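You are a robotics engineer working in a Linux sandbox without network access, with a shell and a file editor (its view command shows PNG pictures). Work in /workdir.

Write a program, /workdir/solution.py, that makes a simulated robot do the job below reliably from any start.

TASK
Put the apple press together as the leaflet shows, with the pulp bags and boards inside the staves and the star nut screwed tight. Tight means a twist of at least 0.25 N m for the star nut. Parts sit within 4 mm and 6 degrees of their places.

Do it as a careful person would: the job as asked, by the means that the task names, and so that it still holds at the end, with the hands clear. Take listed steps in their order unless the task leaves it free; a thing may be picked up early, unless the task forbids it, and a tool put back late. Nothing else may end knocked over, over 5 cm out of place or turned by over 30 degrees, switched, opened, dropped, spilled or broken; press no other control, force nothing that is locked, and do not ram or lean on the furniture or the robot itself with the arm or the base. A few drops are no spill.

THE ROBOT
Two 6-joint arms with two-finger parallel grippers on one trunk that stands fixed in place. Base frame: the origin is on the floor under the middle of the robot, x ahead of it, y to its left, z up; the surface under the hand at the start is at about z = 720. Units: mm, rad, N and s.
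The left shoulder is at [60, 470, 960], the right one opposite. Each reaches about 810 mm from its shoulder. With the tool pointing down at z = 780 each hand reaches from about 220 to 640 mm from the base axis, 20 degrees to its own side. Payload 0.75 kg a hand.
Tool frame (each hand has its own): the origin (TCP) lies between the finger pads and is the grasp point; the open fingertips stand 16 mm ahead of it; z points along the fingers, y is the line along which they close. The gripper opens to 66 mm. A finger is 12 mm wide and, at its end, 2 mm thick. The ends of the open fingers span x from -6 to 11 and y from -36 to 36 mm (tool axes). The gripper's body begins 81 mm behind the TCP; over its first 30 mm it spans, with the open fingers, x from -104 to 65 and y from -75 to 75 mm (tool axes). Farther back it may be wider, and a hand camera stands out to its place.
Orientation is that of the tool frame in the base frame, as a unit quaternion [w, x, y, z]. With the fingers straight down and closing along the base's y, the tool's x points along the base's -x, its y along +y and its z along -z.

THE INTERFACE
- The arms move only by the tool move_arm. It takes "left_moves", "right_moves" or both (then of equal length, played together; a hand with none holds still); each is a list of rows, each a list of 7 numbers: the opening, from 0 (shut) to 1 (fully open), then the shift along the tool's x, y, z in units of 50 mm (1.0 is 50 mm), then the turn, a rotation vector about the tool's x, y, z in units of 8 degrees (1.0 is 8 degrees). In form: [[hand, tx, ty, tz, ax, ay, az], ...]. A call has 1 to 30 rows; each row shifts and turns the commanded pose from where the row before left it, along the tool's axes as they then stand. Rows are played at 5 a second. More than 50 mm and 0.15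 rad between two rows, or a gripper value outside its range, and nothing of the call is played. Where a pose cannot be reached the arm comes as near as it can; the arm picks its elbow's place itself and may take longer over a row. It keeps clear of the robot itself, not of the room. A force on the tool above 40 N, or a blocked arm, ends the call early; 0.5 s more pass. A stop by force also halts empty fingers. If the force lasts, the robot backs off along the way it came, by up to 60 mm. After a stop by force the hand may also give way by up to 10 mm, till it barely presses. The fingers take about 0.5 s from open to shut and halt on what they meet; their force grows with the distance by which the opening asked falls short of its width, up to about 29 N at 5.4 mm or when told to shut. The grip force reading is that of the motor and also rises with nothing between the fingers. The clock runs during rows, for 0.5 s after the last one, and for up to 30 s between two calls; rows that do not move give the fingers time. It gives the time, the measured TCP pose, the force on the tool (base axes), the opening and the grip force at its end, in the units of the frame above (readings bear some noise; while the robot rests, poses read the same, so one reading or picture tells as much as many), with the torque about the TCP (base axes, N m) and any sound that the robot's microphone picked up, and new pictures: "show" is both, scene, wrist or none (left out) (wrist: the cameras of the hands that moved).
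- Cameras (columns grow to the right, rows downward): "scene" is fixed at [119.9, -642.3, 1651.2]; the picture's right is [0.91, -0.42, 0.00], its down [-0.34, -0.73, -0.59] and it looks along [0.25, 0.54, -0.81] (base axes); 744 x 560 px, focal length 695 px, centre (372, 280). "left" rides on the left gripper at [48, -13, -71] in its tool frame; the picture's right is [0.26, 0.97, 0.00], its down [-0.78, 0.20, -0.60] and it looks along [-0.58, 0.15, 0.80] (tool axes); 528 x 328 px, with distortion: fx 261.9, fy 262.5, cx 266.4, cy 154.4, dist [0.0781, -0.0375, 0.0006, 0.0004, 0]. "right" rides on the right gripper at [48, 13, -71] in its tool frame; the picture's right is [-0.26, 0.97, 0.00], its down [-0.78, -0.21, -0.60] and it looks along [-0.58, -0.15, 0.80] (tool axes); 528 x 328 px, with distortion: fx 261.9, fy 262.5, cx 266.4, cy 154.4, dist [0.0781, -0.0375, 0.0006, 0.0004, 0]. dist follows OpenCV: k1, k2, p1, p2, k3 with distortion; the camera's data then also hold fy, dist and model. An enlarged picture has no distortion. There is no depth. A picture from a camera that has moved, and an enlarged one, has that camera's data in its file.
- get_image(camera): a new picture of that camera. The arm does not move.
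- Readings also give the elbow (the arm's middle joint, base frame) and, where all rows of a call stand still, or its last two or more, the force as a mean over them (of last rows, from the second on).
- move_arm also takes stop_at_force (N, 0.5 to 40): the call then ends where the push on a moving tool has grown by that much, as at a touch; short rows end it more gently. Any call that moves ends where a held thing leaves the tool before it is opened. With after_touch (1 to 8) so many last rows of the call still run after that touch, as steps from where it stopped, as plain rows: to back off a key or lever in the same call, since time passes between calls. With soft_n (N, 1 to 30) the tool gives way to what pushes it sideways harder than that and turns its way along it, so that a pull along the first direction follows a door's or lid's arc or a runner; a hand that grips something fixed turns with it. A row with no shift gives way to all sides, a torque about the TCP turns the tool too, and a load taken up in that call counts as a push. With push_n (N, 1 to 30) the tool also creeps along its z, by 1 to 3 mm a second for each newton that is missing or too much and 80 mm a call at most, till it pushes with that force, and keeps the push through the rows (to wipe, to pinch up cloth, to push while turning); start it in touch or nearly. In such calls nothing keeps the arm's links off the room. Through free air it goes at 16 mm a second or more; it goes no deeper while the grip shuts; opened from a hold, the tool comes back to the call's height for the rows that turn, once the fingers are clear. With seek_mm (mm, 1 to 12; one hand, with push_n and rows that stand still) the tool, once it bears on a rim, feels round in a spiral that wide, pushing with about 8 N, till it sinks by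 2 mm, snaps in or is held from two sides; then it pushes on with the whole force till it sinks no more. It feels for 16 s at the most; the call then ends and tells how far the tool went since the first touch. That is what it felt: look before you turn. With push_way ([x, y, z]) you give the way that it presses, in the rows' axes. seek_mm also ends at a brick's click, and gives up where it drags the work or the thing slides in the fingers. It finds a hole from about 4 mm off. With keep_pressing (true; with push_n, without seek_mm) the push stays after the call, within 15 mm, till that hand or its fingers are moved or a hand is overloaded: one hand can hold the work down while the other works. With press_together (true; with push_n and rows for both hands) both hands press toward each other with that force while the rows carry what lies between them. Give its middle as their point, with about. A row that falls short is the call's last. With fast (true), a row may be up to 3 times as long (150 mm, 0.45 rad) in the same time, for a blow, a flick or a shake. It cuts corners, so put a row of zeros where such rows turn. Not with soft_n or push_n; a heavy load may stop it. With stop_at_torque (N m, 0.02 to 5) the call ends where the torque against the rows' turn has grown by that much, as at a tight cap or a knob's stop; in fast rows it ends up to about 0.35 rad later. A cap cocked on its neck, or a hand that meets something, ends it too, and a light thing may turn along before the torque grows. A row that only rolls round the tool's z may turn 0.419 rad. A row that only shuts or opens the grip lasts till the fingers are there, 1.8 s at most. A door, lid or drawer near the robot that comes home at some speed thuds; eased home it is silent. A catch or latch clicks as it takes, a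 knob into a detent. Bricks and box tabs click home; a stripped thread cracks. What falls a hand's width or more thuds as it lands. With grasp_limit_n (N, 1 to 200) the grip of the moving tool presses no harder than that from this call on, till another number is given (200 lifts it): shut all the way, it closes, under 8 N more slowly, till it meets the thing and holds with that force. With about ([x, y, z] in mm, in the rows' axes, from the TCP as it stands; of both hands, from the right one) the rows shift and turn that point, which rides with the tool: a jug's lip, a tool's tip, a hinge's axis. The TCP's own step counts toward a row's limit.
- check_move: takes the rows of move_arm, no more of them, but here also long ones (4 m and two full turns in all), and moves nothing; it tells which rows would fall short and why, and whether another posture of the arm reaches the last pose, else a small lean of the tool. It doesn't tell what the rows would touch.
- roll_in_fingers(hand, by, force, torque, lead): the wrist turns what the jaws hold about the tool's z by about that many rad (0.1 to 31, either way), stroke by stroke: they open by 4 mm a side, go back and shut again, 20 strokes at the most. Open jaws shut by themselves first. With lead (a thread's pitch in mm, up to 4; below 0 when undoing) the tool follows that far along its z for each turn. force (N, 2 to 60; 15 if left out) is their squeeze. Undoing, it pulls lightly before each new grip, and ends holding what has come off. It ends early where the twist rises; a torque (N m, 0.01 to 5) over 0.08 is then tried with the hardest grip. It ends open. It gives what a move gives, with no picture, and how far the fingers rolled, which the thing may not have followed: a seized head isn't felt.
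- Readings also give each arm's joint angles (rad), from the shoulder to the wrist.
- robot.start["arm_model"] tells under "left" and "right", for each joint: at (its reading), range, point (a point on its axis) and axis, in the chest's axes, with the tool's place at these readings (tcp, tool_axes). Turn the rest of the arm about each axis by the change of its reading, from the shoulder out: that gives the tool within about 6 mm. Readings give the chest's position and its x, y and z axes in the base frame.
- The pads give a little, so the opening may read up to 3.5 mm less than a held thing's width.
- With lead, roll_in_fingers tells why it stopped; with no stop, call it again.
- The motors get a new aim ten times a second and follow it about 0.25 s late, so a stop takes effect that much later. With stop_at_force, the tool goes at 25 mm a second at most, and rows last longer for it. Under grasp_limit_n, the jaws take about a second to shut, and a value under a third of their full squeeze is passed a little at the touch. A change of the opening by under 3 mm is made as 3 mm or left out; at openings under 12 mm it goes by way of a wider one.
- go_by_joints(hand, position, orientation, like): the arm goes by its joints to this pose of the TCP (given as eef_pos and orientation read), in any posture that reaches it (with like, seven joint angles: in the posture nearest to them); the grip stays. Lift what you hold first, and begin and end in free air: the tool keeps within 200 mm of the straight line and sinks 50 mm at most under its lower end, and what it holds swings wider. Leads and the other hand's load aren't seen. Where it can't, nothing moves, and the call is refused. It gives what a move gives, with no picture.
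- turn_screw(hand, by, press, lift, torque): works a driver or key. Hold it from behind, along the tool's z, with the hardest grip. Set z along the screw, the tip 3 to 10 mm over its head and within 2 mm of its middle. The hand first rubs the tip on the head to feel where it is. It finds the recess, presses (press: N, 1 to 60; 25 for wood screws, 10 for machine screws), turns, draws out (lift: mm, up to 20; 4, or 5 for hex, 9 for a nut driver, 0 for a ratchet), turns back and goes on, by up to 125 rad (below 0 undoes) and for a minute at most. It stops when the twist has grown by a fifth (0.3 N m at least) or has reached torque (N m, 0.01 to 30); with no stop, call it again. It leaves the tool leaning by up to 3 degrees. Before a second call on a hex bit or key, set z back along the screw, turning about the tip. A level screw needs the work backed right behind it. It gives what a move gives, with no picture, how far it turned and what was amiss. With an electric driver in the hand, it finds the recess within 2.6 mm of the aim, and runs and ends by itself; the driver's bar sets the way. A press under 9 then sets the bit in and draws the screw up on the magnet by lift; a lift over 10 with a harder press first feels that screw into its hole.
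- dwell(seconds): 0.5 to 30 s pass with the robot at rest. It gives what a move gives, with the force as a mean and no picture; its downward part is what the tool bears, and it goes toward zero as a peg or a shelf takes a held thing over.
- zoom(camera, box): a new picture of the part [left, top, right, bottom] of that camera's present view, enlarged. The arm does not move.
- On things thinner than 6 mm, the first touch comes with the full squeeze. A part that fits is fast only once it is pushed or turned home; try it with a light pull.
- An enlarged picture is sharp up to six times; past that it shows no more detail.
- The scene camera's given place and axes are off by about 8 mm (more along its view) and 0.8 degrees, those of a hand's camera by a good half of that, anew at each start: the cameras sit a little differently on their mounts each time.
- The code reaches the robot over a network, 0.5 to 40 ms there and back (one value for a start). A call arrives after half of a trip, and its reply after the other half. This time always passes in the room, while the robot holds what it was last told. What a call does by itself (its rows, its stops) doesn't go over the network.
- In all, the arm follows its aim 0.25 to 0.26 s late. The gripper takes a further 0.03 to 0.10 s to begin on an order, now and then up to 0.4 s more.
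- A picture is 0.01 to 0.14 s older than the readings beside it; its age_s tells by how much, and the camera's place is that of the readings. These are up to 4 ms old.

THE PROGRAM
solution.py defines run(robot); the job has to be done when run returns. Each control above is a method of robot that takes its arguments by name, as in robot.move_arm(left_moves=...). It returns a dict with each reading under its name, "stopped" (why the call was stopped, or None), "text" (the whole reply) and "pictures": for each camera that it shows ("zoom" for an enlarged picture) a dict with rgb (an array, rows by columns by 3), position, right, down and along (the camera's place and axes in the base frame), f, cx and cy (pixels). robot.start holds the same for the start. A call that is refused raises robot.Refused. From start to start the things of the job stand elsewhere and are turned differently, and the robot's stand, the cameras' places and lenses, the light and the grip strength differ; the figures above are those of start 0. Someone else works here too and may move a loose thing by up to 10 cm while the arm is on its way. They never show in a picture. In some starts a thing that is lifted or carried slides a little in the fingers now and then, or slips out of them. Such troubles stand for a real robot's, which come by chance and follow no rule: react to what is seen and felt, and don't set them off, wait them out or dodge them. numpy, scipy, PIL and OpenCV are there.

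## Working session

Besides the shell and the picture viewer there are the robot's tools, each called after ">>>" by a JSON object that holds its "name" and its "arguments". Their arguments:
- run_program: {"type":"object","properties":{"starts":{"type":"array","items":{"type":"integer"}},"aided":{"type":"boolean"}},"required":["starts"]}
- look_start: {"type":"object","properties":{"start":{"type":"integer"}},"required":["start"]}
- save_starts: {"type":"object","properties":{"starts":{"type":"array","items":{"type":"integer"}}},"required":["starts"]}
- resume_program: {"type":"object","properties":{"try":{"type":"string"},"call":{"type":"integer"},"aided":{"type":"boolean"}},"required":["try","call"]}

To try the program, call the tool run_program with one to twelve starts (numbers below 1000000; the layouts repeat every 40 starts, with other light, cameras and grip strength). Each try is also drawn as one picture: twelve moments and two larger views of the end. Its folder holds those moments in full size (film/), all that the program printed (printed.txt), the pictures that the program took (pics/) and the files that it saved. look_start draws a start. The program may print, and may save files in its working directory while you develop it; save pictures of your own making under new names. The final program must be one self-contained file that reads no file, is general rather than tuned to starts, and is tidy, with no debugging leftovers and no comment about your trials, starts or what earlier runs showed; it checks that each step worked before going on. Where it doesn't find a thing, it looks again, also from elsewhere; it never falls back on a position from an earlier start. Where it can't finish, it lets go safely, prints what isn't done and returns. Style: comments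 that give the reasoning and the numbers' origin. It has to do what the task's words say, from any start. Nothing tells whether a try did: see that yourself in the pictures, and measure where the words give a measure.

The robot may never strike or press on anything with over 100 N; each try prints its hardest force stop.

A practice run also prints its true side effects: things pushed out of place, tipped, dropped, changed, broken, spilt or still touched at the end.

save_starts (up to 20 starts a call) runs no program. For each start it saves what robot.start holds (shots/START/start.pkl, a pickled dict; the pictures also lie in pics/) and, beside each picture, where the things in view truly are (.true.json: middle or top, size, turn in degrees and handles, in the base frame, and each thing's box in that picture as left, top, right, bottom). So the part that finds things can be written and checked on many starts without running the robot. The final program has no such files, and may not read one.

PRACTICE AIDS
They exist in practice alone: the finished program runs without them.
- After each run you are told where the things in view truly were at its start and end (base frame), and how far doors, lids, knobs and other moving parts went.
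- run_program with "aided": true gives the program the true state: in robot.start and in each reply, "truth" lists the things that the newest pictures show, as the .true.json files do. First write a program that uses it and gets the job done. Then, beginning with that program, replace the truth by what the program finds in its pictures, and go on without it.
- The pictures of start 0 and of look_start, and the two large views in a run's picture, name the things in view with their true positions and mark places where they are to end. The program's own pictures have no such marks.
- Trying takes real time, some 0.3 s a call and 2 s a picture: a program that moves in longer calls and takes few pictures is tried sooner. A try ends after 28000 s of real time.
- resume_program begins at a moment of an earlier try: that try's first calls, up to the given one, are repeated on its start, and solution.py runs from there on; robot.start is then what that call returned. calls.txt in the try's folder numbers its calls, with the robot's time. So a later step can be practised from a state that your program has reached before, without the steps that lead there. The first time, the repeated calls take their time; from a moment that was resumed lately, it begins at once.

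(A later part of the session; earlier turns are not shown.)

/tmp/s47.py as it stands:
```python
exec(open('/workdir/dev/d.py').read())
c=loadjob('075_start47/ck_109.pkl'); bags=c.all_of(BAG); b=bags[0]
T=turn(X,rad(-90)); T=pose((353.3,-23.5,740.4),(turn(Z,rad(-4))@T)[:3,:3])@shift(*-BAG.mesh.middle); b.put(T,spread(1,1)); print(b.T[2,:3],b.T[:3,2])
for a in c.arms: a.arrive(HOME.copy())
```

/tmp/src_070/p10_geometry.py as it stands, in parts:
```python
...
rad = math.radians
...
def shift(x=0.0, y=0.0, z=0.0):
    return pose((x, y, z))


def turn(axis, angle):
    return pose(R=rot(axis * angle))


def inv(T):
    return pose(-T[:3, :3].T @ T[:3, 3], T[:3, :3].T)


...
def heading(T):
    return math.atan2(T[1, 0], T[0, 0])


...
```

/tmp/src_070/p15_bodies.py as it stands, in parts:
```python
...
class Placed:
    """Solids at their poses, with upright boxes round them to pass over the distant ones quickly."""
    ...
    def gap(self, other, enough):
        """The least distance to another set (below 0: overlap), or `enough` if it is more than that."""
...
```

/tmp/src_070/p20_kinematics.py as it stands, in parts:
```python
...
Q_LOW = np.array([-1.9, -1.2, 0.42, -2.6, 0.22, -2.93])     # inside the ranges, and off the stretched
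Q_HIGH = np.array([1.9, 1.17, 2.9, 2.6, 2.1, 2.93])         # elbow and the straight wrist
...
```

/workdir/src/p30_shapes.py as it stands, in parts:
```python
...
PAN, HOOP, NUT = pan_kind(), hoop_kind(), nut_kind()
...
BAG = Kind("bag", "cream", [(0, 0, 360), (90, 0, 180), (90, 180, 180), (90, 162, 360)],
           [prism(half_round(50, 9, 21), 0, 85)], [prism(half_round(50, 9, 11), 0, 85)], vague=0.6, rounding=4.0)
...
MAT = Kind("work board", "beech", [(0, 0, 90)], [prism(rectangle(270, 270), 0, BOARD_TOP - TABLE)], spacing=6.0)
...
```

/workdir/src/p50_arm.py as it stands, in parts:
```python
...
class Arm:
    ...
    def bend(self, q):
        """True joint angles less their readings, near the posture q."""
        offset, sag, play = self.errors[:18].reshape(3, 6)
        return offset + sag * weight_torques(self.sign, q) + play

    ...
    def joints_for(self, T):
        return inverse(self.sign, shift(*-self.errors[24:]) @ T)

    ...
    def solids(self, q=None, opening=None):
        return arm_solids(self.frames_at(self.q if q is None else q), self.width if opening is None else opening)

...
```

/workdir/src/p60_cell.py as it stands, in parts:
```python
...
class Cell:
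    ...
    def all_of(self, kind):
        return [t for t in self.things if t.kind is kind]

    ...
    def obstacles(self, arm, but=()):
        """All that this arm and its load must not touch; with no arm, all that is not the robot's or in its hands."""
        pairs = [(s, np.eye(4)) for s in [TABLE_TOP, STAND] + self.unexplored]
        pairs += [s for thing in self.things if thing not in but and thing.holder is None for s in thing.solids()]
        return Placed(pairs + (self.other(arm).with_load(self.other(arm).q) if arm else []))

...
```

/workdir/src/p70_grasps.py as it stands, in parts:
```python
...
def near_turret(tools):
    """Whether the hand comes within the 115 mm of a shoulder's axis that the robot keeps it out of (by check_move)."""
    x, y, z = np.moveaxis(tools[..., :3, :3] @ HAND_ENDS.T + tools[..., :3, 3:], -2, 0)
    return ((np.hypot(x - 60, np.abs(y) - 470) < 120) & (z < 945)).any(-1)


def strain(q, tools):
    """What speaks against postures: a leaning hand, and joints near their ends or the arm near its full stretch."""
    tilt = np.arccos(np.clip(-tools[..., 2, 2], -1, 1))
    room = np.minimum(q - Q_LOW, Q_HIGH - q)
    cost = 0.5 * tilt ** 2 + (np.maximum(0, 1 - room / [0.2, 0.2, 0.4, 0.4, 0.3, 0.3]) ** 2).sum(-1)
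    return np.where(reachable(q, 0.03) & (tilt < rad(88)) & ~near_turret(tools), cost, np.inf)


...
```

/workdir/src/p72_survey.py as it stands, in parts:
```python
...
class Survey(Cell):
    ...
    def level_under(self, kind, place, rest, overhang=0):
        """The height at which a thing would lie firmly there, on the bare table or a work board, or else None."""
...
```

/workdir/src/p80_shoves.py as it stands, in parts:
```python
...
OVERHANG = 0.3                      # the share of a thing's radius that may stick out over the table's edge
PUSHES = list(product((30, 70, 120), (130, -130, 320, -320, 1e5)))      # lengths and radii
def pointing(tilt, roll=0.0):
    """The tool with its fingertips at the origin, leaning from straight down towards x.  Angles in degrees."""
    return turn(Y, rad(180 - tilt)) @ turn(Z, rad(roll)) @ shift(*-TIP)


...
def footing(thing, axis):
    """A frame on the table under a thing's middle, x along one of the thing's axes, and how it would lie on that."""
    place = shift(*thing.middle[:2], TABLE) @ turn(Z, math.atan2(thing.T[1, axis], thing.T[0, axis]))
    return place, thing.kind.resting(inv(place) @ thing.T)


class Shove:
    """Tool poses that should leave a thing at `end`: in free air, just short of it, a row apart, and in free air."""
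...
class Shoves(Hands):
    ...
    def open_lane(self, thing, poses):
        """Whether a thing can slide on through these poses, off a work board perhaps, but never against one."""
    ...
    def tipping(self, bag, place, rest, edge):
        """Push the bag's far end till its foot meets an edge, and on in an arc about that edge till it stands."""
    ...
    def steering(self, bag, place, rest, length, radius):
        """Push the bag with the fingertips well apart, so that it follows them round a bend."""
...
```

View /tmp/v.png

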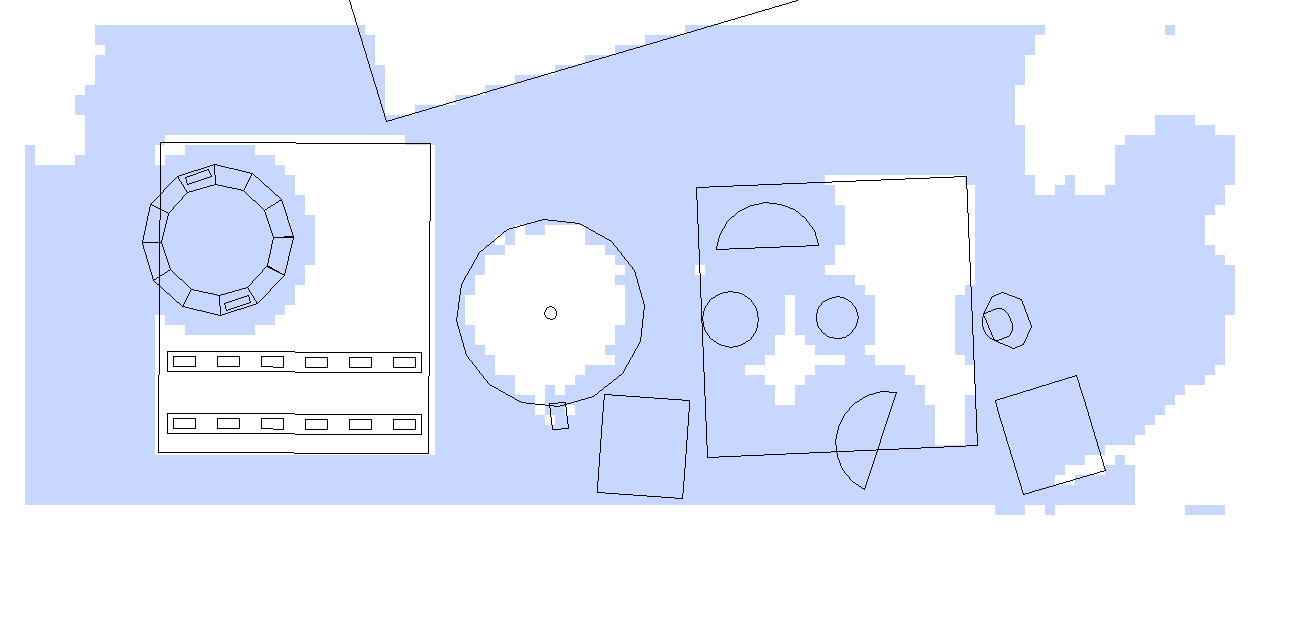

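```bash
cd /workdir && sed -n 200,507p src/p72_survey.py; cat dev/dropsim.py
```

```text
            merit[np.linalg.norm(places - found[-1], axis=1) < kind.mesh.radius + 15] = 0
        return [pose(place - kind.mesh.middle) for place in found]

    def vacant(self, kind, T, but=None, fallen=False):
        """Whether a thing could be at T without lying in another.  The pan, the hoop and the leaflet are hollow.

        What has fallen may have pushed other things aside, so then only those count that it could be mistaken for.
        """
        there = Placed([(s, T) for s in kind.solids])
        return all(there.gap(Placed(t.solids()), 0) > (-24 if t.kind in (PAN, HOOP, LEAFLET) else -5)
                   for t in self.things if t is not but and t.kind not in (MAT, TRAY)
                   and (t.kind.colour == kind.colour or not fallen))

    def close_up(self, thing, ways):
        """Bring a camera close to a thing, from another direction than these if it can be.  Returns it, or None."""
        arm = self.nearest_arm(thing.middle)
        for share, far in ((0.9, 320), (0.6, 450), (0.3, 450)):
            q = self.viewpoint(arm, samples(thing), (190, far), (35, 85),
                               lambda T, _: -4 * np.minimum(novelty(T[:, :3, 3] - thing.middle, ways), 0.6), share,
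                               but=[thing])
            if q is not None:
                self.look_from(arm, q)
                return arm.camera
        return None

    def confirm(self, things):
        """Look closely at each thing from two directions.  Those that prove not to be there are returned."""
        ways = {t: [-Z] for t in things}        # from which it has been looked at
        good = {t: [] for t in things}          # the pictures that show it
        false = []

        def note(thing, way, picture):
            ways[thing].append(way)
            good[thing] += [picture.freeze()] if picture else []
            if len(good[thing]) == 2 or len(ways[thing]) - len(good[thing]) > 2:
                pictures = good.pop(thing)
                if len(pictures) < 2 or self.ground(thing, pictures) < SURE:
                    false.append(thing)

        while good:
            target = min(good, key=lambda t: min(np.linalg.norm(t.middle - a.tool[:3, 3]) for a in self.arms))
            camera = self.close_up(target, ways[target])
            if not camera:
                note(target, Z, None)
                continue
            for thing in list(good):
                bodies, way = self.bodies(but=[thing]) + self.robot_solids(), camera.T[:3, 3] - thing.middle
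                if thing is target or (novelty(way, ways[thing]) > 0.4 and np.linalg.norm(way) < 400 and
                                       self.in_sight(camera.T, camera, samples(thing), bodies) > 0.9):
                    picture = self.picture(camera, samples(thing), 22)
                    fit = self.fit(thing, [picture])
                    if thing.kind is HOOP and fit.likeness > LIKE_ENOUGH:
                        self.find_lugs(thing, fit)
                        fit = self.fit(thing, [picture])
                    note(thing, unit(way), picture if fit.likeness > LIKE_ENOUGH else None)
        return false

    def examine(self, thing, T, least=SURE):
        """Look from three directions for a thing that lies anyhow near the pose T.  Returns whether it is there."""
        kind, ways, pictures = thing.kind, [-Z], []
        thing.put(T, spread(4, 4))
        self.things.append(thing)
        ball = thing.middle + kind.mesh.radius * np.r_[np.eye(3), -np.eye(3)]
        while len(pictures) < 3 and (camera := self.close_up(thing, ways)):
            pictures.append(self.picture(camera, ball, 16).freeze())
            ways.append(unit(camera.T[:3, 3] - thing.middle))
            colour = pictures[0].colour_map(kind.colour)
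            if shares(pictures[0], colour, thing.middle[None], 2 * kind.mesh.radius) < 0.05:
                break
        if len(pictures) < 2 or self.identify(thing, pictures) < least:
            self.things.remove(thing)
        return thing in self.things

    def identify(self, thing, pictures):
        """Fit a thing to close pictures, trying it in every attitude near where it is.  Returns the fit's merit."""
        kind, weighed = thing.kind, []
        everything = self.obstacles(None, but=[thing])
        poses = search(kind, [p.reduced(thing.middle) for p in pictures], thing.middle + lattice(5.0, *(-25, 26) * 3),
                       GRASPS[kind].attitudes, 5.0, self.bodies(but=[thing]))
        for T in sift(kind, [thing.T] + poses, 14, 25):
            thing.put(T, spread(3, 6))
            fit = self.fit(thing, pictures)
            # Upside down, the nut shows much the same outline, but it would then hover or be sunk in the table.
            hover, corners = Placed(thing.solids(fit.T)).gap(everything, 30), apply(fit.T, kind.mesh.corners)
            sunk = (np.where(self.on_board(corners, 3), BOARD_TOP, TABLE) - corners[:, 2]).max()
            absurd = max((hover - 4) / 25, (sunk - 4) / 10, not self.vacant(kind, fit.T, thing, fallen=True))
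            weighed.append((fit.likeness + fit.score - absurd, fit.T))
        merit, T = max(weighed, key=lambda w: w[0])
        thing.put(T, spread(2, 2))
        if kind is HOOP:
            self.find_lugs(thing, self.fit(thing, pictures))
        self.ground(thing, pictures)
        return merit

    def ground(self, thing, pictures):
        """Fit a thing to these pictures: flat on what is under it, unless some other pose fits clearly better.

        Left free, an outline can slip onto a shadow or an inner edge, which makes it some millimetres too low.
        Returns the fit's likeness plus the share of its edges that were found.
        """
        free = self.fit(thing, pictures)
        merit = free.likeness + free.score
        thing.put(free.T, spread(1.5, 1.5))
        T, (x, y, z) = thing.T, thing.middle
        rest = max((rest @ S for rest, _ in thing.kind.rests for S in GRASPS[thing.kind].symmetries),
                   key=lambda rest: T[2, :3] @ rest[2, :3])
        level = BOARD_TOP if self.on_board(thing.middle[None]) else TABLE
        height = level + apply(rest, thing.kind.mesh.middle)[2]
        R = rot(np.cross(T[:3, :3] @ rest[2, :3], Z)) @ T[:3, :3]
        flat = pose((x, y, height), R) @ shift(*-thing.kind.mesh.middle)
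        corners = apply(flat, thing.kind.mesh.corners)
        # What sticks into a board when laid flat on the table is in truth propped on that board's edge.
        propped = level == TABLE and self.on_board(corners[corners[:, 2] < BOARD_TOP - 2], 3).any()
        if T[2, :3] @ rest[2, :3] > math.cos(rad(15)) and abs(z - height) < 14 and not propped:
            thing.put(flat, spread((4, 4, 0.3), (0.3, 0.3, 3)))
            fit = self.fit(thing, pictures)
            if fit.likeness > free.likeness - 0.08:
                thing.put(fit.T, spread((1.2, 1.2, 0.4), (0.4, 0.4, 1)))
                return max(merit, fit.likeness + fit.score)
            thing.put(T, spread(1.5, 1.5))
        return merit

    def on_board(self, points, inset=0):
        """Which of these points lie over one of the work boards, by at least so many mm."""
        over = np.zeros(len(points), bool)
        for board in self.all_of(MAT) + self.all_of(TRAY):
            corners, at = board.kind.solids[0].corners[:, :2], apply(inv(board.T), points)[:, :2]
            over |= ((at > corners.min(0) + inset) & (at < corners.max(0) - inset)).all(1)
        return over

    def find_lugs(self, hoop, fit):
        """The band fits equally well at any turn and outweighs the lugs, so they are sought by themselves."""
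        lugs, turns = Mesh(*LUGS), np.radians(np.arange(-90, 90, 2.0))
        support = np.zeros(len(turns))
        for picture, d in zip(fit.pictures, fit.delta.reshape(-1, 7)):
            for k, angle in enumerate(turns):
                o = Outline(picture, lugs, moved(fit.start, d) @ turn(Z, angle), picture.robot_solids)
                edges = picture.edges_at(o.uv, direction_bins(o.normals), 2)
                red = picture.colour_at(o.within, "red")
                support[k] += o.weights @ (edges + 0.3 * red) / (o.weights.sum() + 10)
        best = turns[np.argmax(support + 0.02 * (turns == 0))]
        if abs(best) > rad(3):
            hoop.relabel(turn(Z, best))
            hoop.loosen(spread(0, (0, 0, 2)))

    def hunt(self, things, pictures):
        """Find these things upright in frozen pictures, and make sure of each.  Returns those that were not found."""
        counts = Counter(t.kind for t in things)
        places = {kind: [T for value, T in self.candidates(kind, pictures, WORK_AREA, 2 + 3 * n) if value > 0.15]
                  for kind, n in counts.items()}
        missing = list(things)
        for _ in range(6):
            tried = []
            for thing in missing:
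                places[thing.kind] = [T for T in places[thing.kind] if self.vacant(thing.kind, T)]
                if places[thing.kind]:
                    thing.put(places[thing.kind].pop(0), spread(4, 4))
                    self.things.append(thing)
                    tried.append(thing)
            if not tried:
                break
            false = self.confirm(tried)
            self.things = [t for t in self.things if t not in false]
            missing = [t for t in missing if t not in self.things]
        return missing

    def track_down(self, thing, pictures, region, least=SURE):
        """Find a thing in frozen pictures, however it lies, and make sure of it.  Returns whether it was found."""
        kind, tried = thing.kind, []
        resting = [c for k in range(len(kind.rests)) for c in self.candidates(kind, pictures, region, 4, rest=k)]
        resting = sorted((c for c in resting if self.vacant(kind, c[1], fallen=True)), key=lambda c: -c[0])
        likely = [T for value, T in resting if value > 0.35]
        doubtful = [T for value, T in resting if 0.15 < value <= 0.35]
        for T in likely[:2] + self.blobs(kind, pictures, region, 3) + likely[2:] + doubtful:
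            middle = apply(T, kind.mesh.middle)
            if len(tried) < 7 and all(math.dist(middle, other) > 20 for other in tried):
                tried.append(middle)
                if self.examine(thing, T, least):
                    return True
        return False

    def find_leaflet(self):
        """It stands behind the pan, higher than anything else."""
        x, y = self.pan.T[:2, 3]
        pictures, weighed = [], [(0, None)]
        for arm in self.arms * 3:
            q = self.viewpoint(arm, np.array([[x + 250, y, TABLE + 110]]), (430, 600), (25, 55),
                               lambda T, _: -3 * T[:, 0, 2])
            if q is not None:
                self.go(arm, q)
                pictures.append(self.picture(arm.camera).freeze())
                self.go(arm, HOME)
            if len(pictures) > 1:
                for T in search_level(LEAFLET, pictures, (x + 150, x + 480, y - 300, y + 300), TABLE, 4):
                    for _ in range(3):      # it is so large that the search tells its place to some centimetres only
                        value, T = self.weigh(LEAFLET, T, spread((15, 15, 0.5), (0.1, 0.1, 3)), pictures)
                    weighed.append((value, T))
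            value, T = max(weighed, key=lambda w: w[0])
            if value > 0.55 - 0.05 * len(pictures):
                self.add(LEAFLET, T, spread(2, 1))
                self.unexplored = UNEXPLORED[:1]
                return
        raise Stuck("the leaflet was not found")

    def best_views(self, pictures, kind, T):
        return sorted(pictures, key=lambda p: -unhidden(p, apply(T, kind.mesh.points[::7])).sum())[:4]

    def find_rack(self, pictures):
        """The staves and the work board that they stand on."""
        def wooden(T):
            points = apply(T, ring(rectangle(100, 200) + [170, 0], 0))
            return np.mean([0] + [v for p in pictures for v in p.colour_of(points, "beech")[unhidden(p, points)]])

        value, T = max(self.candidates(RACK, pictures, WORK_AREA, 4, BOARD_TOP), key=lambda c: c[0], default=(0, None))
        if value > 0.25:
            # Shifted by one socket it would fit nearly as well, so those places are weighed too.
            near = self.best_views(pictures, RACK, T)
            T = max((self.weigh(RACK, T @ shift(x, y), spread((2, 2, 0.5), (0.1, 0.1, 1)), near)
                     for x, y in ((0, 0), (0, 44), (0, -44), (62, 0), (-62, 0))), key=lambda w: w[0])[1]
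            # Its board goes on for 250 mm on one side of the staves.
            T = max((T, T @ turn(Z, math.pi)), key=wooden)
            self.add(TRAY, T, spread(1, 0.5))
            for socket in SOCKETS:
                self.add(STAVE, T @ socket, spread((1.5, 1.5, 1), (1, 1, 2)))

    def square_patch(self):
        """How well (2 at best) and where the table's map shows a gap like the other work board, beyond the pan."""
        y, rack = self.pan.T[1, 3], self.all_of(TRAY)[0].T[1, 3]
        grid, found = np.moveaxis(np.mgrid[-24:25, -24:25] * TILE, 0, -1), []
        for angle in np.radians(np.arange(-44, 46, 2.0)):
            outside = np.abs(grid @ rot(Z * angle)[:2, :2]).max(2) - 135
            within, around = outside < -3, (outside > 3) & (outside < 35)
            pattern = around / around.sum() - within / within.sum()
            match = cv2.filter2D(np.sign(self.bare), -1, pattern, borderType=cv2.BORDER_CONSTANT)
            match *= (TILES[..., 1] - y) * (y - rack) > 0
            found.append((match.max(), pose(TILES.reshape(-1, 3)[match.argmax()]) @ turn(Z, angle)))
        return max(found, key=lambda f: f[0])

    def find_mat(self, pictures):
        """Its edges are easily mixed up with its grain, so they only refine what the map shows."""
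        value, T = self.square_patch()
        if value > 1.1:
            near = self.best_views(pictures, MAT, T)
            self.add(MAT, self.weigh(MAT, T, spread((5, 5, 0.3), (0.1, 0.1, 1.5)), near)[1], spread(2, 1))

    def map_table(self, pictures):
        """Its edges differ from start to start, and there are cloths and other things on it."""
        places = TILES.reshape(-1, 3)
        for picture in pictures:
            votes = unhidden(picture, places, self.bodies()) * (picture.colour_of(places, "blue") - 0.5)
            self.bare += votes.reshape(self.bare.shape)

    def off_table(self, points):
        """How far (mm) points lie outside the table's outline.  The floor out there has the colour of oak."""
        known = [TILES[ndimage.binary_opening(self.bare > 0, iterations=2)]]
        known += [apply(b.T, b.kind.solids[0].corners) for b in self.all_of(MAT) + self.all_of(TRAY) + [self.pan]]
        sides = ConvexHull(np.concatenate(known)[:, :2]).equations
        return (points[..., :2] @ sides[:, :2].T + sides[:, 2]).max(-1)

    def map_under(self, parts):
        """What these hid of the table is bare as well."""
        table = self.off_table(TILES) < 0
        for part in parts:
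            self.bare[table & (np.linalg.norm((TILES - part.middle)[..., :2], axis=2) < part.kind.mesh.radius + 20)] = 1

    def uncluttered(self, points):
        """Which of these points lie over the bare table or a work board."""
        tiles = np.round((points - TILES[0, 0])[:, :2] / TILE).astype(int)
        bare = np.pad(self.bare, 1)[tuple(np.clip(tiles + 1, 0, np.array(self.bare.shape) + 1).T)] > 0
        return bare | self.on_board(points, -TILE)

    def level_under(self, kind, place, rest, overhang=0):
        """The height at which a thing would lie firmly there, on the bare table or a work board, or else None."""
        points = apply(rest, kind.mesh.points)
        shadow = np.mgrid[-1:1:7j, -1:1:7j].reshape(2, -1).T * (np.abs(points).max(0)[:2] + 6)
        shadow, feet = apply(place, ring(shadow, 0)), apply(place, points[points[:, 2] < 1])
        if not self.uncluttered(shadow + overhang * (place[:3, 3] - shadow)).all():
            return None
        if not self.on_board(shadow).any():
            return TABLE
        # It may stick out over a board's edge, as long as it is borne well past its middle in every direction.
        spans = (feet - feet.mean(0))[:, :2] @ circle(1, 12).T
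        borne = spans[self.on_board(feet, 4)].max(0, initial=0) > 0.4 * spans.max(0)
        return BOARD_TOP if borne.all() else None

    def survey(self):
        self.find_pan()
        self.calibrate()
        self.find_leaflet()
        missing = parts = [Thing(self.belief, kind, np.eye(4), spread(1, 1))
                           for kind in (HOOP, BAG, BAG, BLOCK, NUT, WASHER, BOARD, BOARD)]
        # The parts are laid out within an arm's length of the pan; failing that, the whole table is searched.
        near = around(self.pan.middle, 220, 200, 480, 440)
        for region, least in ((near, SURE), (WORK_AREA, SURE), (WORK_AREA, UNSURE)):
            pictures = self.cover(region, 3)
            if not self.all_of(TRAY):
                self.find_rack(pictures)
            self.map_table(pictures)
            if self.all_of(TRAY) and not self.all_of(MAT):
                self.find_mat(pictures)
            if self.all_of(MAT):
                missing = [t for t in self.hunt(missing, pictures) if not self.track_down(t, pictures, region, least)]
            if not missing:
                self.map_under(parts)
                self.unexplored = []
                return
        lost = [t.kind.name for t in missing] + [k.name for k in (TRAY, MAT) if not self.all_of(k)]
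        raise Stuck("not found: " + ", ".join(lost))
# planner only: python dev/dropsim.py KIND N seed -> can a part dropped anywhere be brought to its seat?
exec(open('/workdir/dev/d.py').read())
CKS=dict(zip((0,1,3,5,6,7,12,14,15,18),(101,98,158,90,100,101,94,98,96,95)))
def setup(n,kind,rng,which=None):
    c=loadjob(f'066_start{n}/ck_{CKS[n]}.pkl')
    for k in dict.fromkeys(st[0].kind for st in STEPS):
        c.later=c.order(k) if k is kind else {s:0 for st in STEPS for s in st if s.kind is k}
        seats=list(c.later); m=rng.integers(len(seats)) if k is kind else len(seats)
        for s in seats[:m]: th=c.loose(k)[rng.integers(len(c.loose(k)))]; th.put(c.pan.T@s.local,spread(1,1),c.pan); th.seat=s
        if k is kind: seat=seats[m]; c.later={}; break
    th=c.loose(kind)[0]; c.things=[t for t in c.things if t.kind is not kind or t.seat or t is th or kind is STAVE]
    for _ in range(2000):
        rest=kind.rests[rng.choice(which) if which else rng.integers(len(kind.rests))][0]
        p=(th.middle+(c.pan.middle-th.middle)*rng.uniform()**2)[:2]+rng.normal(size=2)*40
        place=shift(*p)@turn(Z,rng.uniform(0,7)); lv=c.level_under(kind,place,rest,.3)
        if lv and Placed(th.solids(shift(z=lv)@place@rest)).gap(c.neighbours(th),1)>=0: break
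    th.local=shift(z=lv)@place@rest
    return c,th,seat
def solve(c,th,seat):
    out=''; stops=0
    for k in range(14):
        f=None
        if not th.holder and not c.handy(th):
            for rem in (c.coaxing,c.hindrance,c.poking):
                f=rem(th)
                if f: break
        try:
            if isinstance(f,Thing): f.local=c.park(c.source(f),[f.kind.rests[0][0]]).goal; out+='A'; continue
            if f: th.local=f.end; out+='s' if rem==c.coaxing else 'p'; continue
            t=c.plan(seat,[th],DETOUR*3**min(stops,3))
        except Stuck: return out+'X'
        for a in c.arms: a.load=None
        th.put(t.goal,spread(1,1)); stops+=1
        if t.target.seat: return out+'!'
        out+='t'
        if not t.target.way:
            a=t.arm; q=a.joints_for(t.goal@t.grasp); a.arrive(q-a.bend(q)); a.arrive(q-a.bend(a.reading)); a.width=t.width-1; a.load=th; th.put(a.tool@inv(t.grasp),spread(1,1),a); out+='h'
    return out+'X'
if __name__=='__main__':
    kind=globals()[sys.argv[1]]; N=int(sys.argv[2]); seed=int(sys.argv[3]); which=[int(a) for a in sys.argv[4:]]; res=[]; ims=[]
    for i in range(N):
        n=list(CKS)[i%10]; c,th,seat=setup(n,kind,np.random.default_rng(seed*1000+i),which); T0=th.T; t0=time.time(); r=solve(c,th,seat); res.append(r)
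        if r[-1]=='X':
            print(i,'layout',n,r,apply(T0,kind.mesh.middle).round(),'lean %.0f'%lean(T0),'%.0fs'%(time.time()-t0),flush=True)
            ims.append(label(cv2.resize(planview(c,[(th.solids(T0),(255,0,0)),(th.solids(),(0,160,0))],ret=True)[:,150:1200],None,fx=.45,fy=.45,interpolation=cv2.INTER_AREA),i))
    print(kind.name,sum(r[-1]=='!' for r in res),'of',N,' '.join(res))
    if ims: show(ims[:9],3,f'/tmp/drop_{sys.argv[1]}.png')
```

```bash
cd /workdir && cat > /tmp/a47.py <<'E'
exec(open('/tmp/s47.py').read())
b=bags[1]; nut=c.all_of(NUT)[0]; c.things.remove(nut)
quarters=[turn(Z,rad(90*k)) for k in range(4)]
place,rest=footing(b,2)
for k,q in enumerate(quarters):
  p,r=place@q,inv(q)@rest
  print('dir',round(math.degrees(heading(p))))
  for push in PUSHES:
    places=[p@bend(s,push[1]) for s in range(-10,push[0]+1,5)]
    lv=c.level_under(BAG,places[-1],r,OVERHANG); ol=c.open_lane(b,[x@r for x in places[2::4]+places[-1:]])
    print('  ',push,lv,ol,bool(c.steering(b,p,r,*push)))
edges=[footing(*c.all_of(MAT),0)[0]@q@shift(-135) for q in quarters]
for e in edges: print(e[:2,3],[y for y in range(-90,91,30) if c.tipping(b,e@shift(-75,y),rest,e)])
E
python /tmp/a47.py; (timeout 500 python dev/dropsim.py BAG 30 1 1 2 > /tmp/ds1.txt 2>&1; cat /tmp/ds1.txt)
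```

```text
[ 0. -1.  0.] [0.07 1.   0.  ]
dir 107
   (30, 130) None False False
   (30, -130) None False False
   (30, 320) None False False
   (30, -320) None False False
   (30, 100000.0) None False False
   (70, 130) None False False
   (70, -130) None False False
   (70, 320) None False False
   (70, -320) None False False
   (70, 100000.0) None False False
   (120, 130) None False False
   (120, -130) 729.0 False False
   (120, 320) None False False
   (120, -320) None False False
   (120, 100000.0) None False False
dir -163
   (30, 130) None False False
   (30, -130) None False False
   (30, 320) None False False
   (30, -320) None False False
   (30, 100000.0) None False False
   (70, 130) None False False
   (70, -130) None False False
   (70, 320) None False False
   (70, -320) None False False
   (70, 100000.0) None False False
   (120, 130) None False False
   (120, -130) None False False
   (120, 320) None False False
   (120, -320) None False False
   (120, 100000.0) None False False
dir -73
   (30, 130) None False False
   (30, -130) None False False
   (30, 320) None False False
   (30, -320) None False False
   (30, 100000.0) None False False
   (70, 130) None False False
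   (70, -130) None False False
   (70, 320) None False False
   (70, -320) None False False
   (70, 100000.0) None False False
   (120, 130) 720.0 False False
   (120, -130) None False False
   (120, 320) None False False
   (120, -320) None False False
   (120, 100000.0) None False False
dir 17
   (30, 130) None False False
   (30, -130) 720.0 True False
   (30, 320) None True False
   (30, -320) 720.0 True False
   (30, 100000.0) 720.0 True False
   (70, 130) None False False
   (70, -130) 720.0 True False
   (70, 320) None False False
   (70, -320) 720.0 True False
   (70, 100000.0) None False False
   (120, 130) None False False
   (120, -130) 720.0 True False
   (120, 320) None False False
   (120, -320) 720.0 True False
   (120, 100000.0) None False False
[ 348.57 -222.43] []
[ 489.1  -351.66] [-60, -30, 0, 30, 60, 90]
[ 618.33 -211.13] []
[477.8 -81.9] []
2 layout 3 psssssssssssssX [ 359. -166.  750.] lean 90 96s
8 layout 15 pX [250. -91. 740.] lean 90 8s
13 layout 5 X [ 242. -424.  750.] lean 90 8s
15 layout 7 pX [341. -11. 740.] lean 90 9s
18 layout 15 pX [ 254. -113.  740.] lean 90 10s
22 layout 3 pppsspssssssssX [ 336. -177.  750.] lean 90 166s
23 layout 5 X [ 274. -272.  750.] lean 90 10s
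```

```bash
cd /workdir && cat /tmp/ds1.txt | tail -3; cat src/p20_kinematics.py | head -50; cat > /tmp/a47.py <<'E'
exec(open('/tmp/s47.py').read())
b=bags[1]; nut=c.all_of(NUT)[0]; c.things.remove(nut)
place,rest=footing(b,2)
p=place@turn(Z,rad(270)); arm=c.arms[1]
for tilt in (30,14,4,-10,-25):
  for roll in (0,180):
    T=p@shift(-57,0,28)@pointing(tilt,roll)
    for S in (T,T@shift(z=-55)):
        q=arm.joints_for(S); print(tilt,roll,q,strain(q,S),near_turret(S),Placed(arm.solids(q,44)[2:]).gap(c.obstacles(None,but=[b]),50))
print(Q_LOW,Q_HIGH)
E
python /tmp/a47.py
```

```text
18 layout 15 pX [ 254. -113.  740.] lean 90 10s
22 layout 3 pppsspssssssssX [ 336. -177.  750.] lean 90 166s
23 layout 5 X [ 274. -272.  750.] lean 90 10s


# -------------------------------------------------------------- kinematics
# Link lengths and ranges are those of robot.start["arm_model"], turned back to zero angles.
# Joints: waist, shoulder, elbow, forearm roll, wrist pitch, tool roll.  The left arm's three
# roll axes point the other way; `sign` is -1 for it and +1 for the right arm.

LINKS = np.array([[0, 0, 0], [0, 0, 0], [59.55, 0, 300], [0, 0, 200], [0, 0, 100], [0, 0, 104.7]])
TCP_BEYOND_ROLL = 95.0
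WRIST_TO_TCP = 199.7
Q_LOW = np.array([-1.9, -1.2, 0.42, -2.6, 0.22, -2.93])     # inside the ranges, and off the stretched
Q_HIGH = np.array([1.9, 1.17, 2.9, 2.6, 2.1, 2.93])         # elbow and the straight wrist
# (link, kg, centre of mass): typical of this class of arm; only the proportions matter.
MASSES = [(1, 0.79, (21, 0, 226)), (2, 0.32, (0, 0, 106)), (3, 0.41, (0, 0, 51)),
          (4, 0.12, (-10, 0, 47)), (5, 0.84, (-17, 0, 5))]


def shoulder(sign):
    return np.array([60.0, -470.0 * sign, 960.0])


def link_frames(sign, q):
    """Poses of the six links and, last, of the tool, for angles of shape (..., 6)."""
    q = np.asarray(q, float)
    T = pose(shoulder(sign))
    frames = []
    for j in range(6):
        a, b, angle = (0, 1, sign * q[..., j]) if j in (0, 3, 5) else (2, 0, q[..., j])
        step = np.tile(pose(LINKS[j]), q.shape[:-1] + (1, 1))
        step[..., a, a] = step[..., b, b] = np.cos(angle)
        step[..., b, a] = np.sin(angle)
        step[..., a, b] = -np.sin(angle)
        T = T @ step
        frames.append(T)
    return frames + [T @ shift(z=TCP_BEYOND_ROLL)]


def forward(sign, q):
    return link_frames(sign, q)[-1]


def joint_twists(sign, q):
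    """6 x 6: the tool's twist about the base origin (shift, turn) for a unit turn of each joint."""
    frames = link_frames(sign, q)
    axes = [sign * F[:3, 2] if j in (0, 3, 5) else F[:3, 1] for j, F in enumerate(frames[:6])]
    return np.array([np.r_[skew(F[:3, 3]) @ a, a] for F, a in zip(frames, axes)]).T


def weight_torques(sign, q):
    """Torque (N m) of the arm's own weight about each joint."""
[ 0. -1.  0.] [0.07 1.   0.  ]
30 0 [-0.05  0.25  2.84  2.76  0.47 -3.1 ] inf False 24.975789866023547
30 0 [-0.13 -0.14  2.92  2.11  0.24 -2.49] inf False 12.416637807754569
30 180 [-0.06  0.27  2.85  2.77  0.5   0.02] inf True -43.81067594376418
30 180 [-0.14 -0.13  2.94  2.17  0.26  0.57] inf True -9.33785915111946
14 0 [ 0.04  0.18  2.66  0.72  0.09 -0.96] inf False 48.19275389246843
14 0 [ 0.03 -0.1   2.68  0.2   0.34 -0.45] 0.5866813068201336 False 48.192753892468545
14 180 [0.04 0.18 2.68 0.88 0.08 2.01] inf True -9.450004985947487
14 180 [ 0.02 -0.11  2.7   0.21  0.33  2.67] inf True 38.88565401542769
4 0 [ 0.08  0.22  2.53  0.05  0.33 -0.26] 0.40449388021218574 False 50
4 0 [ 0.08 -0.01  2.52  0.03  0.57 -0.24] 0.0038841398103910034 False 50
4 180 [0.08 0.21 2.55 0.05 0.32 2.88] 1.1458315134365822 False 9.29638410502173
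4 180 [ 0.07 -0.02  2.54  0.03  0.56  2.89] 0.7889214905958805 False 50
-10 0 [ 0.12  0.32  2.34 -0.05  0.66 -0.13] 0.015230870989335355 False 50
-10 0 [ 0.13  0.17  2.28 -0.04  0.86 -0.14] 0.015230870989335355 False 50
-10 180 [ 0.12  0.31  2.36 -0.05  0.65  3.01] inf False 43.094516550818526
-10 180 [ 0.12  0.15  2.31 -0.04  0.86  3.  ] inf False 50
-25 0 [ 0.15  0.47  2.13 -0.08  0.97 -0.09] 0.09519294368334635 False 50
-25 0 [ 0.16  0.38  2.03 -0.06  1.16 -0.1 ] 0.09519294368334635 False 50
-25 180 [ 0.15  0.45  2.15 -0.08  0.97  3.05] inf False 50
-25 180 [ 0.16  0.36  2.06 -0.06  1.16  3.04] inf False 50
[-1.9  -1.2   0.42 -2.6   0.22 -2.93] [1.9  1.17 2.9  2.6  2.1  2.93]
```

View /tmp/drop_BAG.png

```text
The path /tmp/drop_BAG.png does not exist. Please provide a valid path.
```

```bash
cd /workdir && cat > /tmp/a47.py <<'E'
exec(open('/tmp/s47.py').read())
b=bags[1]; nut=c.all_of(NUT)[0]; c.things.remove(nut)
place,rest=footing(b,2)
q3=turn(Z,rad(270)); p=place@q3; r=inv(q3)@rest; arm=c.arms[1]
print(r)
places=[p@bend(s,1e5) for s in range(-10,31,5)]
tools=np.array(places+[places[-3]])@shift(-48,0,30)@pointing(4)
tools=np.array([tools[0]@shift(z=-55),*tools,tools[-1]@shift(z=-55)])
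q=arm.joints_for(tools); print(q,strain(q,tools))
print(Shove(c,b,tools,44,b.T).cost, c.steering(b,p,r,30,1e5))
E
python /tmp/a47.py
```

```text
[ 0. -1.  0.] [0.07 1.   0.  ]
[[ -1.    -0.    -0.     0.03]
 [ -0.     0.01   1.   -42.7 ]
 [ -0.     1.    -0.01  -8.38]
 [  0.     0.     0.     1.  ]]
[[ 0.08 -0.02  2.52  0.03  0.57 -0.24]
 [ 0.08  0.21  2.53  0.04  0.34 -0.26]
 [ 0.09  0.21  2.51  0.04  0.35 -0.25]
 [ 0.09  0.22  2.5   0.04  0.36 -0.24]
 [ 0.09  0.23  2.48  0.04  0.36 -0.24]
 [ 0.1   0.24  2.46  0.04  0.37 -0.23]
 [ 0.1   0.25  2.44  0.04  0.38 -0.23]
 [ 0.11  0.26  2.42  0.03  0.39 -0.22]
 [ 0.11  0.27  2.41  0.03  0.4  -0.22]
 [ 0.11  0.28  2.39  0.03  0.41 -0.21]
 [ 0.11  0.26  2.42  0.03  0.39 -0.22]
 [ 0.1   0.06  2.41  0.02  0.6  -0.21]] [0.   0.38 0.34 0.3  0.27 0.24 0.21 0.19 0.16 0.14 0.19 0.  ]
0.3780918490253379 None
```

```bash
cd /workdir && sed -n 1,110p src/p15_bodies.py; cat dev/lg.sh dev/mk.sh dev/t_res.py dev/t_corner.py; dev/lg.sh 073_start12 330 420 | cut -c1-200 | head -80
```

```text
# ------------------------------------------------------------------ bodies

def loft(rings, closed=False):
    """Four-cornered faces between successive rings of points (each counterclockwise, bottom up)."""
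    a = np.array(rings, float)
    if not closed:
        first, last = (np.broadcast_to(r.mean(0), r.shape)[None] for r in (a[0], a[-1]))
        a = np.concatenate([first, a, last])
    else:
        a = np.concatenate([a, a[:1]])
    b = np.roll(a, -1, 1)
    return np.stack([a[:-1], b[:-1], b[1:], a[1:]], 2).reshape(-1, 4, 3)


def ring(outline, z):
    outline = np.asarray(outline, float)
    return np.c_[outline, np.full(len(outline), z)]


def circle(r, n=32):
    a = np.arange(n) * 2 * math.pi / n
    return r * np.c_[np.cos(a), np.sin(a)]


def oblong(x0, x1, y0, y1):
    return np.array([[x1, y0], [x1, y1], [x0, y1], [x0, y0]], float)


def rectangle(dx, dy):
    return oblong(-dx / 2, dx / 2, -dy / 2, dy / 2)


def lathe(profile, n=32, closed=False):
    return loft([ring(circle(r, n), z) for r, z in profile], closed)


def prism(outline, z0, z1):
    return loft([ring(outline, z0), ring(outline, z1)])


def box(x0, x1, y0, y1, z0, z1):
    return prism(oblong(x0, x1, y0, y1), z0, z1)


def face_normals(quads):
    """Unit normals of the faces that have an area, and which those are."""
    normals = np.cross(quads[:, 2] - quads[:, 0], quads[:, 3] - quads[:, 1])
    size = np.linalg.norm(normals, axis=1)
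    return normals[size > 1e-6] / size[size > 1e-6, None], size > 1e-6


class Mesh:
    """What a camera sees of a rigid thing: its faces, and points along its edges with the two faces at each.

    Its sharp edges are in truth rounded off with the radius `rounding`.  Those inside its outline are often
    faint, so they count only for the share `relief`.
    """

    def __init__(self, *solids, spacing=3.0, rounding=0.0, relief=0.6):
        quads, self.relief = np.concatenate(solids), relief
        self.normals, real = face_normals(quads)
        self.quads = quads[real]
        owner = np.concatenate([np.full(len(s), k) for k, s in enumerate(solids)])[real]
        self.corners = np.unique(self.quads.reshape(-1, 3), axis=0)
        self.middle = (self.corners.min(0) + self.corners.max(0)) / 2
        self.radius = np.linalg.norm(self.corners - self.middle, axis=1).max()
        waiting, samples = {}, []
        for face, quad in enumerate(np.round(self.quads, 4) + 0.0):
            for a, b in zip(quad, np.roll(quad, -1, 0)):
                other = waiting.pop((owner[face], b.tobytes(), a.tobytes()), None)
                length = np.linalg.norm(b - a)
                if other is None:
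                    waiting[owner[face], a.tobytes(), b.tobytes()] = face
                elif length > 0.3 and self.normals[face] @ self.normals[other] < 0.9999:
                    n = max(1, round(length / spacing))
                    samples += [[*(a + (b - a) * (k + 0.5) / n), *((b - a) / length), length / n,
                                 *self.normals[face], *self.normals[other]] for k in range(n)]
        s = np.array(samples)
        self.points, self.tangents, self.lengths = s[:, :3], s[:, 3:6], s[:, 6]
        self.side_a, self.side_b = s[:, 7:10], s[:, 10:]
        # Faces that meet at under 32 degrees stand for a smooth surface: they show only as an outline.
        self.sharp = (self.side_a * self.side_b).sum(1) < 0.85
        both = self.side_a + self.side_b
        self.outward = both / (np.linalg.norm(both, axis=1, keepdims=True) + 1e-9)
        self.rounding = rounding * self.sharp[:, None]
        self.cores = self.points - self.rounding * both / np.maximum((both ** 2).sum(1, keepdims=True) / 2, 0.5)

    def edges_from(self, eye):
        """Indices of the edge points that face an eye, and whether each lies on the outline."""
        a, b = (((eye - self.points) * side).sum(1) > 0 for side in (self.side_a, self.side_b))
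        shown = np.flatnonzero((a != b) | (self.sharp & a))
        return shown, (a != b)[shown]

    def rounded(self, index, outer, eye):
        """Where those edge points seem to be: an outline runs where the view grazes the rounding."""
        grazing = np.cross(self.tangents[index], self.points[index] - eye)
        grazing *= (np.sign((grazing * self.outward[index]).sum(1)) / (np.linalg.norm(grazing, axis=1) + 1e-9))[:, None]
        return self.cores[index] + self.rounding[index] * np.where(outer[:, None], grazing, self.outward[index])


def hidden(points, bodies):
    """Which points (seen from the origin) lie behind a face of one of the (body, pose) pairs."""
    out = np.zeros(len(points), bool)
    rays = points.astype(np.float32)
    lengths = np.linalg.norm(points, axis=1)
    for body, T in bodies:
        middle = apply(T, body.middle)
        along = np.clip(points @ middle / lengths, 0, lengths)
#!/bin/bash
# dev/lg.sh RUN FROM TO [all]
awk -v a=$2 -v b=$3 '$1+0>=a && $1+0<=b && $1 ~ /^[0-9]+$/' /workdir/runs/$1/log.txt | { if [ -z "$4" ]; then grep -vE "  fit|bring|sink|CHECKP"; else cat; fi; } | sed -E 's/ +/ /g; s/\[ /[/g; s/^ ([0-9]+) [0-9]+ /\1 /' | cut -c1-190
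#!/bin/bash
# dev/mk.sh 'checkpoint glob' UPTO [tail]
echo "CK='/workdir/runs/$1'; UPTO=$2" > /tmp/ck.py
cd /workdir && python dev/build.py dev/harness.py dev/h_job.py /tmp/ck.py dev/t_res.py $3
# resume: the checkpoint is chosen by matching the robot's readings
import glob
def pick(robot,pattern):
    for f in sorted(glob.glob(pattern),reverse=True):
        c=restore(f)
        if all(np.abs(a.reading-read_joints(robot.start,a.name)).max()<.01 for a in c.arms): log('restored',f); return adopt(c)
    c=adopt(restore(sorted(glob.glob(pattern))[-1])); log('readings differ')
    for a in c.arms: a.take(robot.start); a.anchor()
    return c
def run(robot):
    r=begin(robot); c=pick(robot,CK)
    try:
        for kind in dict.fromkeys(step[0].kind for step in STEPS[:UPTO]): c.put_in(kind)
    except Exception: log(traceback.format_exc()); print('FAILED',traceback.format_exc().splitlines()[-1])
    print('calls',r.n,'real',round(time.time()-T0),'cpu',round(time.process_time()),'seated',sum(t.seat is not None for t in c.things))
def corner(bag,end,d,tilt,flip):
    place,rest=footing(bag,2); F=place@turn(Z,math.pi*end)@shift(-42.5,0,41)
    return F,F@shift(d*math.sin(rad(tilt))**2,0,-d*math.sin(rad(tilt))*math.cos(rad(tilt)))@pointing(tilt,90*flip)
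def snap(c,th,name):
    ps=[c.picture(cam,samples(th),50) for cam in c.cameras if c.sees(cam,th)>.1]
    cv2.imwrite(f'{name}.jpg',np.hstack([cv2.resize(p.rgb,(480,320)) for p in ps])[...,::-1])
def run(robot):
    r=begin(robot); c=pick(robot,CK); bag=[b for b in c.all_of(BAG) if toppled(b)][0]; arm=c.arms[1]
    for n,(d,tilt) in enumerate(((22,45),(12,45),(22,35),(22,55))):
        opts=[]
        for end in (0,1):
            for flip in (1,-1):
                F,T=corner(bag,end,d,tilt,flip); q=arm.joints_for(np.array([T@shift(z=-45),T,shift(z=30)@T])); g=min(Placed(arm.solids(x,56)).gap(c.obstacles(None,[bag]),10) for x in q)
                opts.append((strain(q,np.array([T]*3)).max()+100*(g<3),end,flip,g))
        print(opts); _,end,flip,_=min(opts); F,T=corner(bag,end,d,tilt,flip)
        c.hover(arm,T@shift(z=-45),56,bag,(9,9)); F,T=corner(bag,end,d,tilt,flip)
        arm.glide(T,speed=.3); c.bring(arm,T,T@shift(z=10),TIP,1.5,2); snap(c,bag,f'c{n}a')
        arm.pinch(30); w=[arm.width]; snap(c,bag,f'c{n}b'); piv=F@shift(85,0,-41)
        for a in (8,16):
            arm.glide(piv@turn(Y,rad(a))@inv(piv)@T,speed=.15,gain=0); w.append(arm.width)
        snap(c,bag,f'c{n}c'); print(d,tilt,'widths',w)
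        arm.glide(T,speed=.15,gain=0); c.let_go(arm,56); c.find_again(bag); print(bag.middle,lean(bag.T))
331 cover 4
331 candidates bag 0.10 (568,-614) l7 | 0.04 (567,-587) l1 | 0.04 (544,-588) l3 | 0.03 (548,-610) l5
331 candidates bag 0.35 (565,-596) l94 | 0.20 (569,-536) l92 | 0.05 (583,-593) l93 | 0.01 (635,-595) l87
331 candidates bag 0.28 (562,-530) l90 | 0.26 (570,-560) l85 | 0.26 (571,-601) l86 | 0.23 (562,-627) l87
331 candidates bag 0.69 (566,-595) l90 | 0.30 (565,-602) l87 | 0.23 (566,-566) l85 | 0.22 (563,-535) l92
331 blobs bag [array([578., -610., 738.]), array([548., -610., 818.]), array([568., -620., 908.])]
337 identify 1.43 bag
337 examine True bag at [566.17 -595.39 741.57] -> [567.38 -594.56 740.52] up [0. -1. -0.]
337 FOUND bag [567.38 -594.56 740.52] lean 90.25
347 make True right bag cost 2.21 w 20.00 end [568.52 -539.92 771.5 ] lean 179.75 axis [-0. -0. -1.] F [2.1 -1.2 -3.2]
347 LOST bag [568.52 -539.92 771.5 ] 
354 identify 0.61 bag
354 examine False bag at [568.52 -539.92 771.5 ] -> [567.9 -582.44 745.72] up [0.68 -0.73 0.01]
364 cover 5
364 candidates bag 0.09 (543,-544) l3 | 0.07 (563,-574) l5 | 0.07 (561,-615) l5 | 0.06 (568,-587) l7
364 candidates bag 0.32 (579,-594) l90 | 0.14 (568,-566) l93 | 0.04 (564,-588) l89 | 0.02 (555,-601) l95
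364 candidates bag 0.34 (571,-601) l88 | 0.31 (564,-559) l95 | 0.29 (568,-536) l93 | 0.20 (572,-586) l94
364 candidates bag 0.68 (567,-594) l89 | 0.21 (566,-566) l92 | 0.05 (511,-594) l94 | 0.04 (577,-603) l89
364 blobs bag [array([569., -600., 748.]), array([489., -630., 858.]), array([549., -580., 828.])]
370 identify 1.45 bag
370 examine True bag at [566.62 -593.92 741.17] -> [567.64 -594.52 740.52] up [0. -1. 0.]
370 FOUND bag [567.64 -594.52 740.52] lean 89.85
381 make True right bag cost 2.25 w 20.00 end [568.78 -540. 771.5 ] lean 179.85 axis [0. 0. -1.] F [1.7 0.1 -4. ]
381 LOST bag [568.78 -540. 771.5 ] 
388 identify 0.66 bag
388 examine False bag at [568.78 -540. 771.5 ] -> [573.03 -579.87 741.88] up [-0.31 -0.95 -0. ]
398 cover 5
398 candidates bag 0.08 (568,-612) l6 | 0.08 (569,-582) l5 | 0.04 (558,-516) l1 | 0.04 (542,-591) l4
398 candidates bag 0.22 (569,-592) l87 | 0.16 (572,-598) l88 | 0.06 (598,-590) l90
398 candidates bag 0.71 (568,-593) l90 | 0.29 (567,-559) l88 | 0.26 (567,-537) l88 | 0.19 (571,-627) l89
398 candidates bag 0.68 (568,-594) l91 | 0.31 (571,-527) l92 | 0.26 (567,-622) l90 | 0.13 (555,-523) l85
398 blobs bag [array([569., -600., 728.]), array([549., -620., 808.]), array([699., -470., 868.])]
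404 identify 1.39 bag
404 examine True bag at [568.11 -592.93 740.66] -> [567.74 -593.55 740.47] up [-0. -1. 0.]
404 FOUND bag [567.74 -593.55 740.47] lean 89.82
416 make True right bag cost 2.22 w 20.00 end [568.86 -539.98 771.5 ] lean 0.18 axis [0. 0. 1.] F [0.7 -0.2 -2.7]
416 LOST bag [568.86 -539.98 771.5 ] 
```

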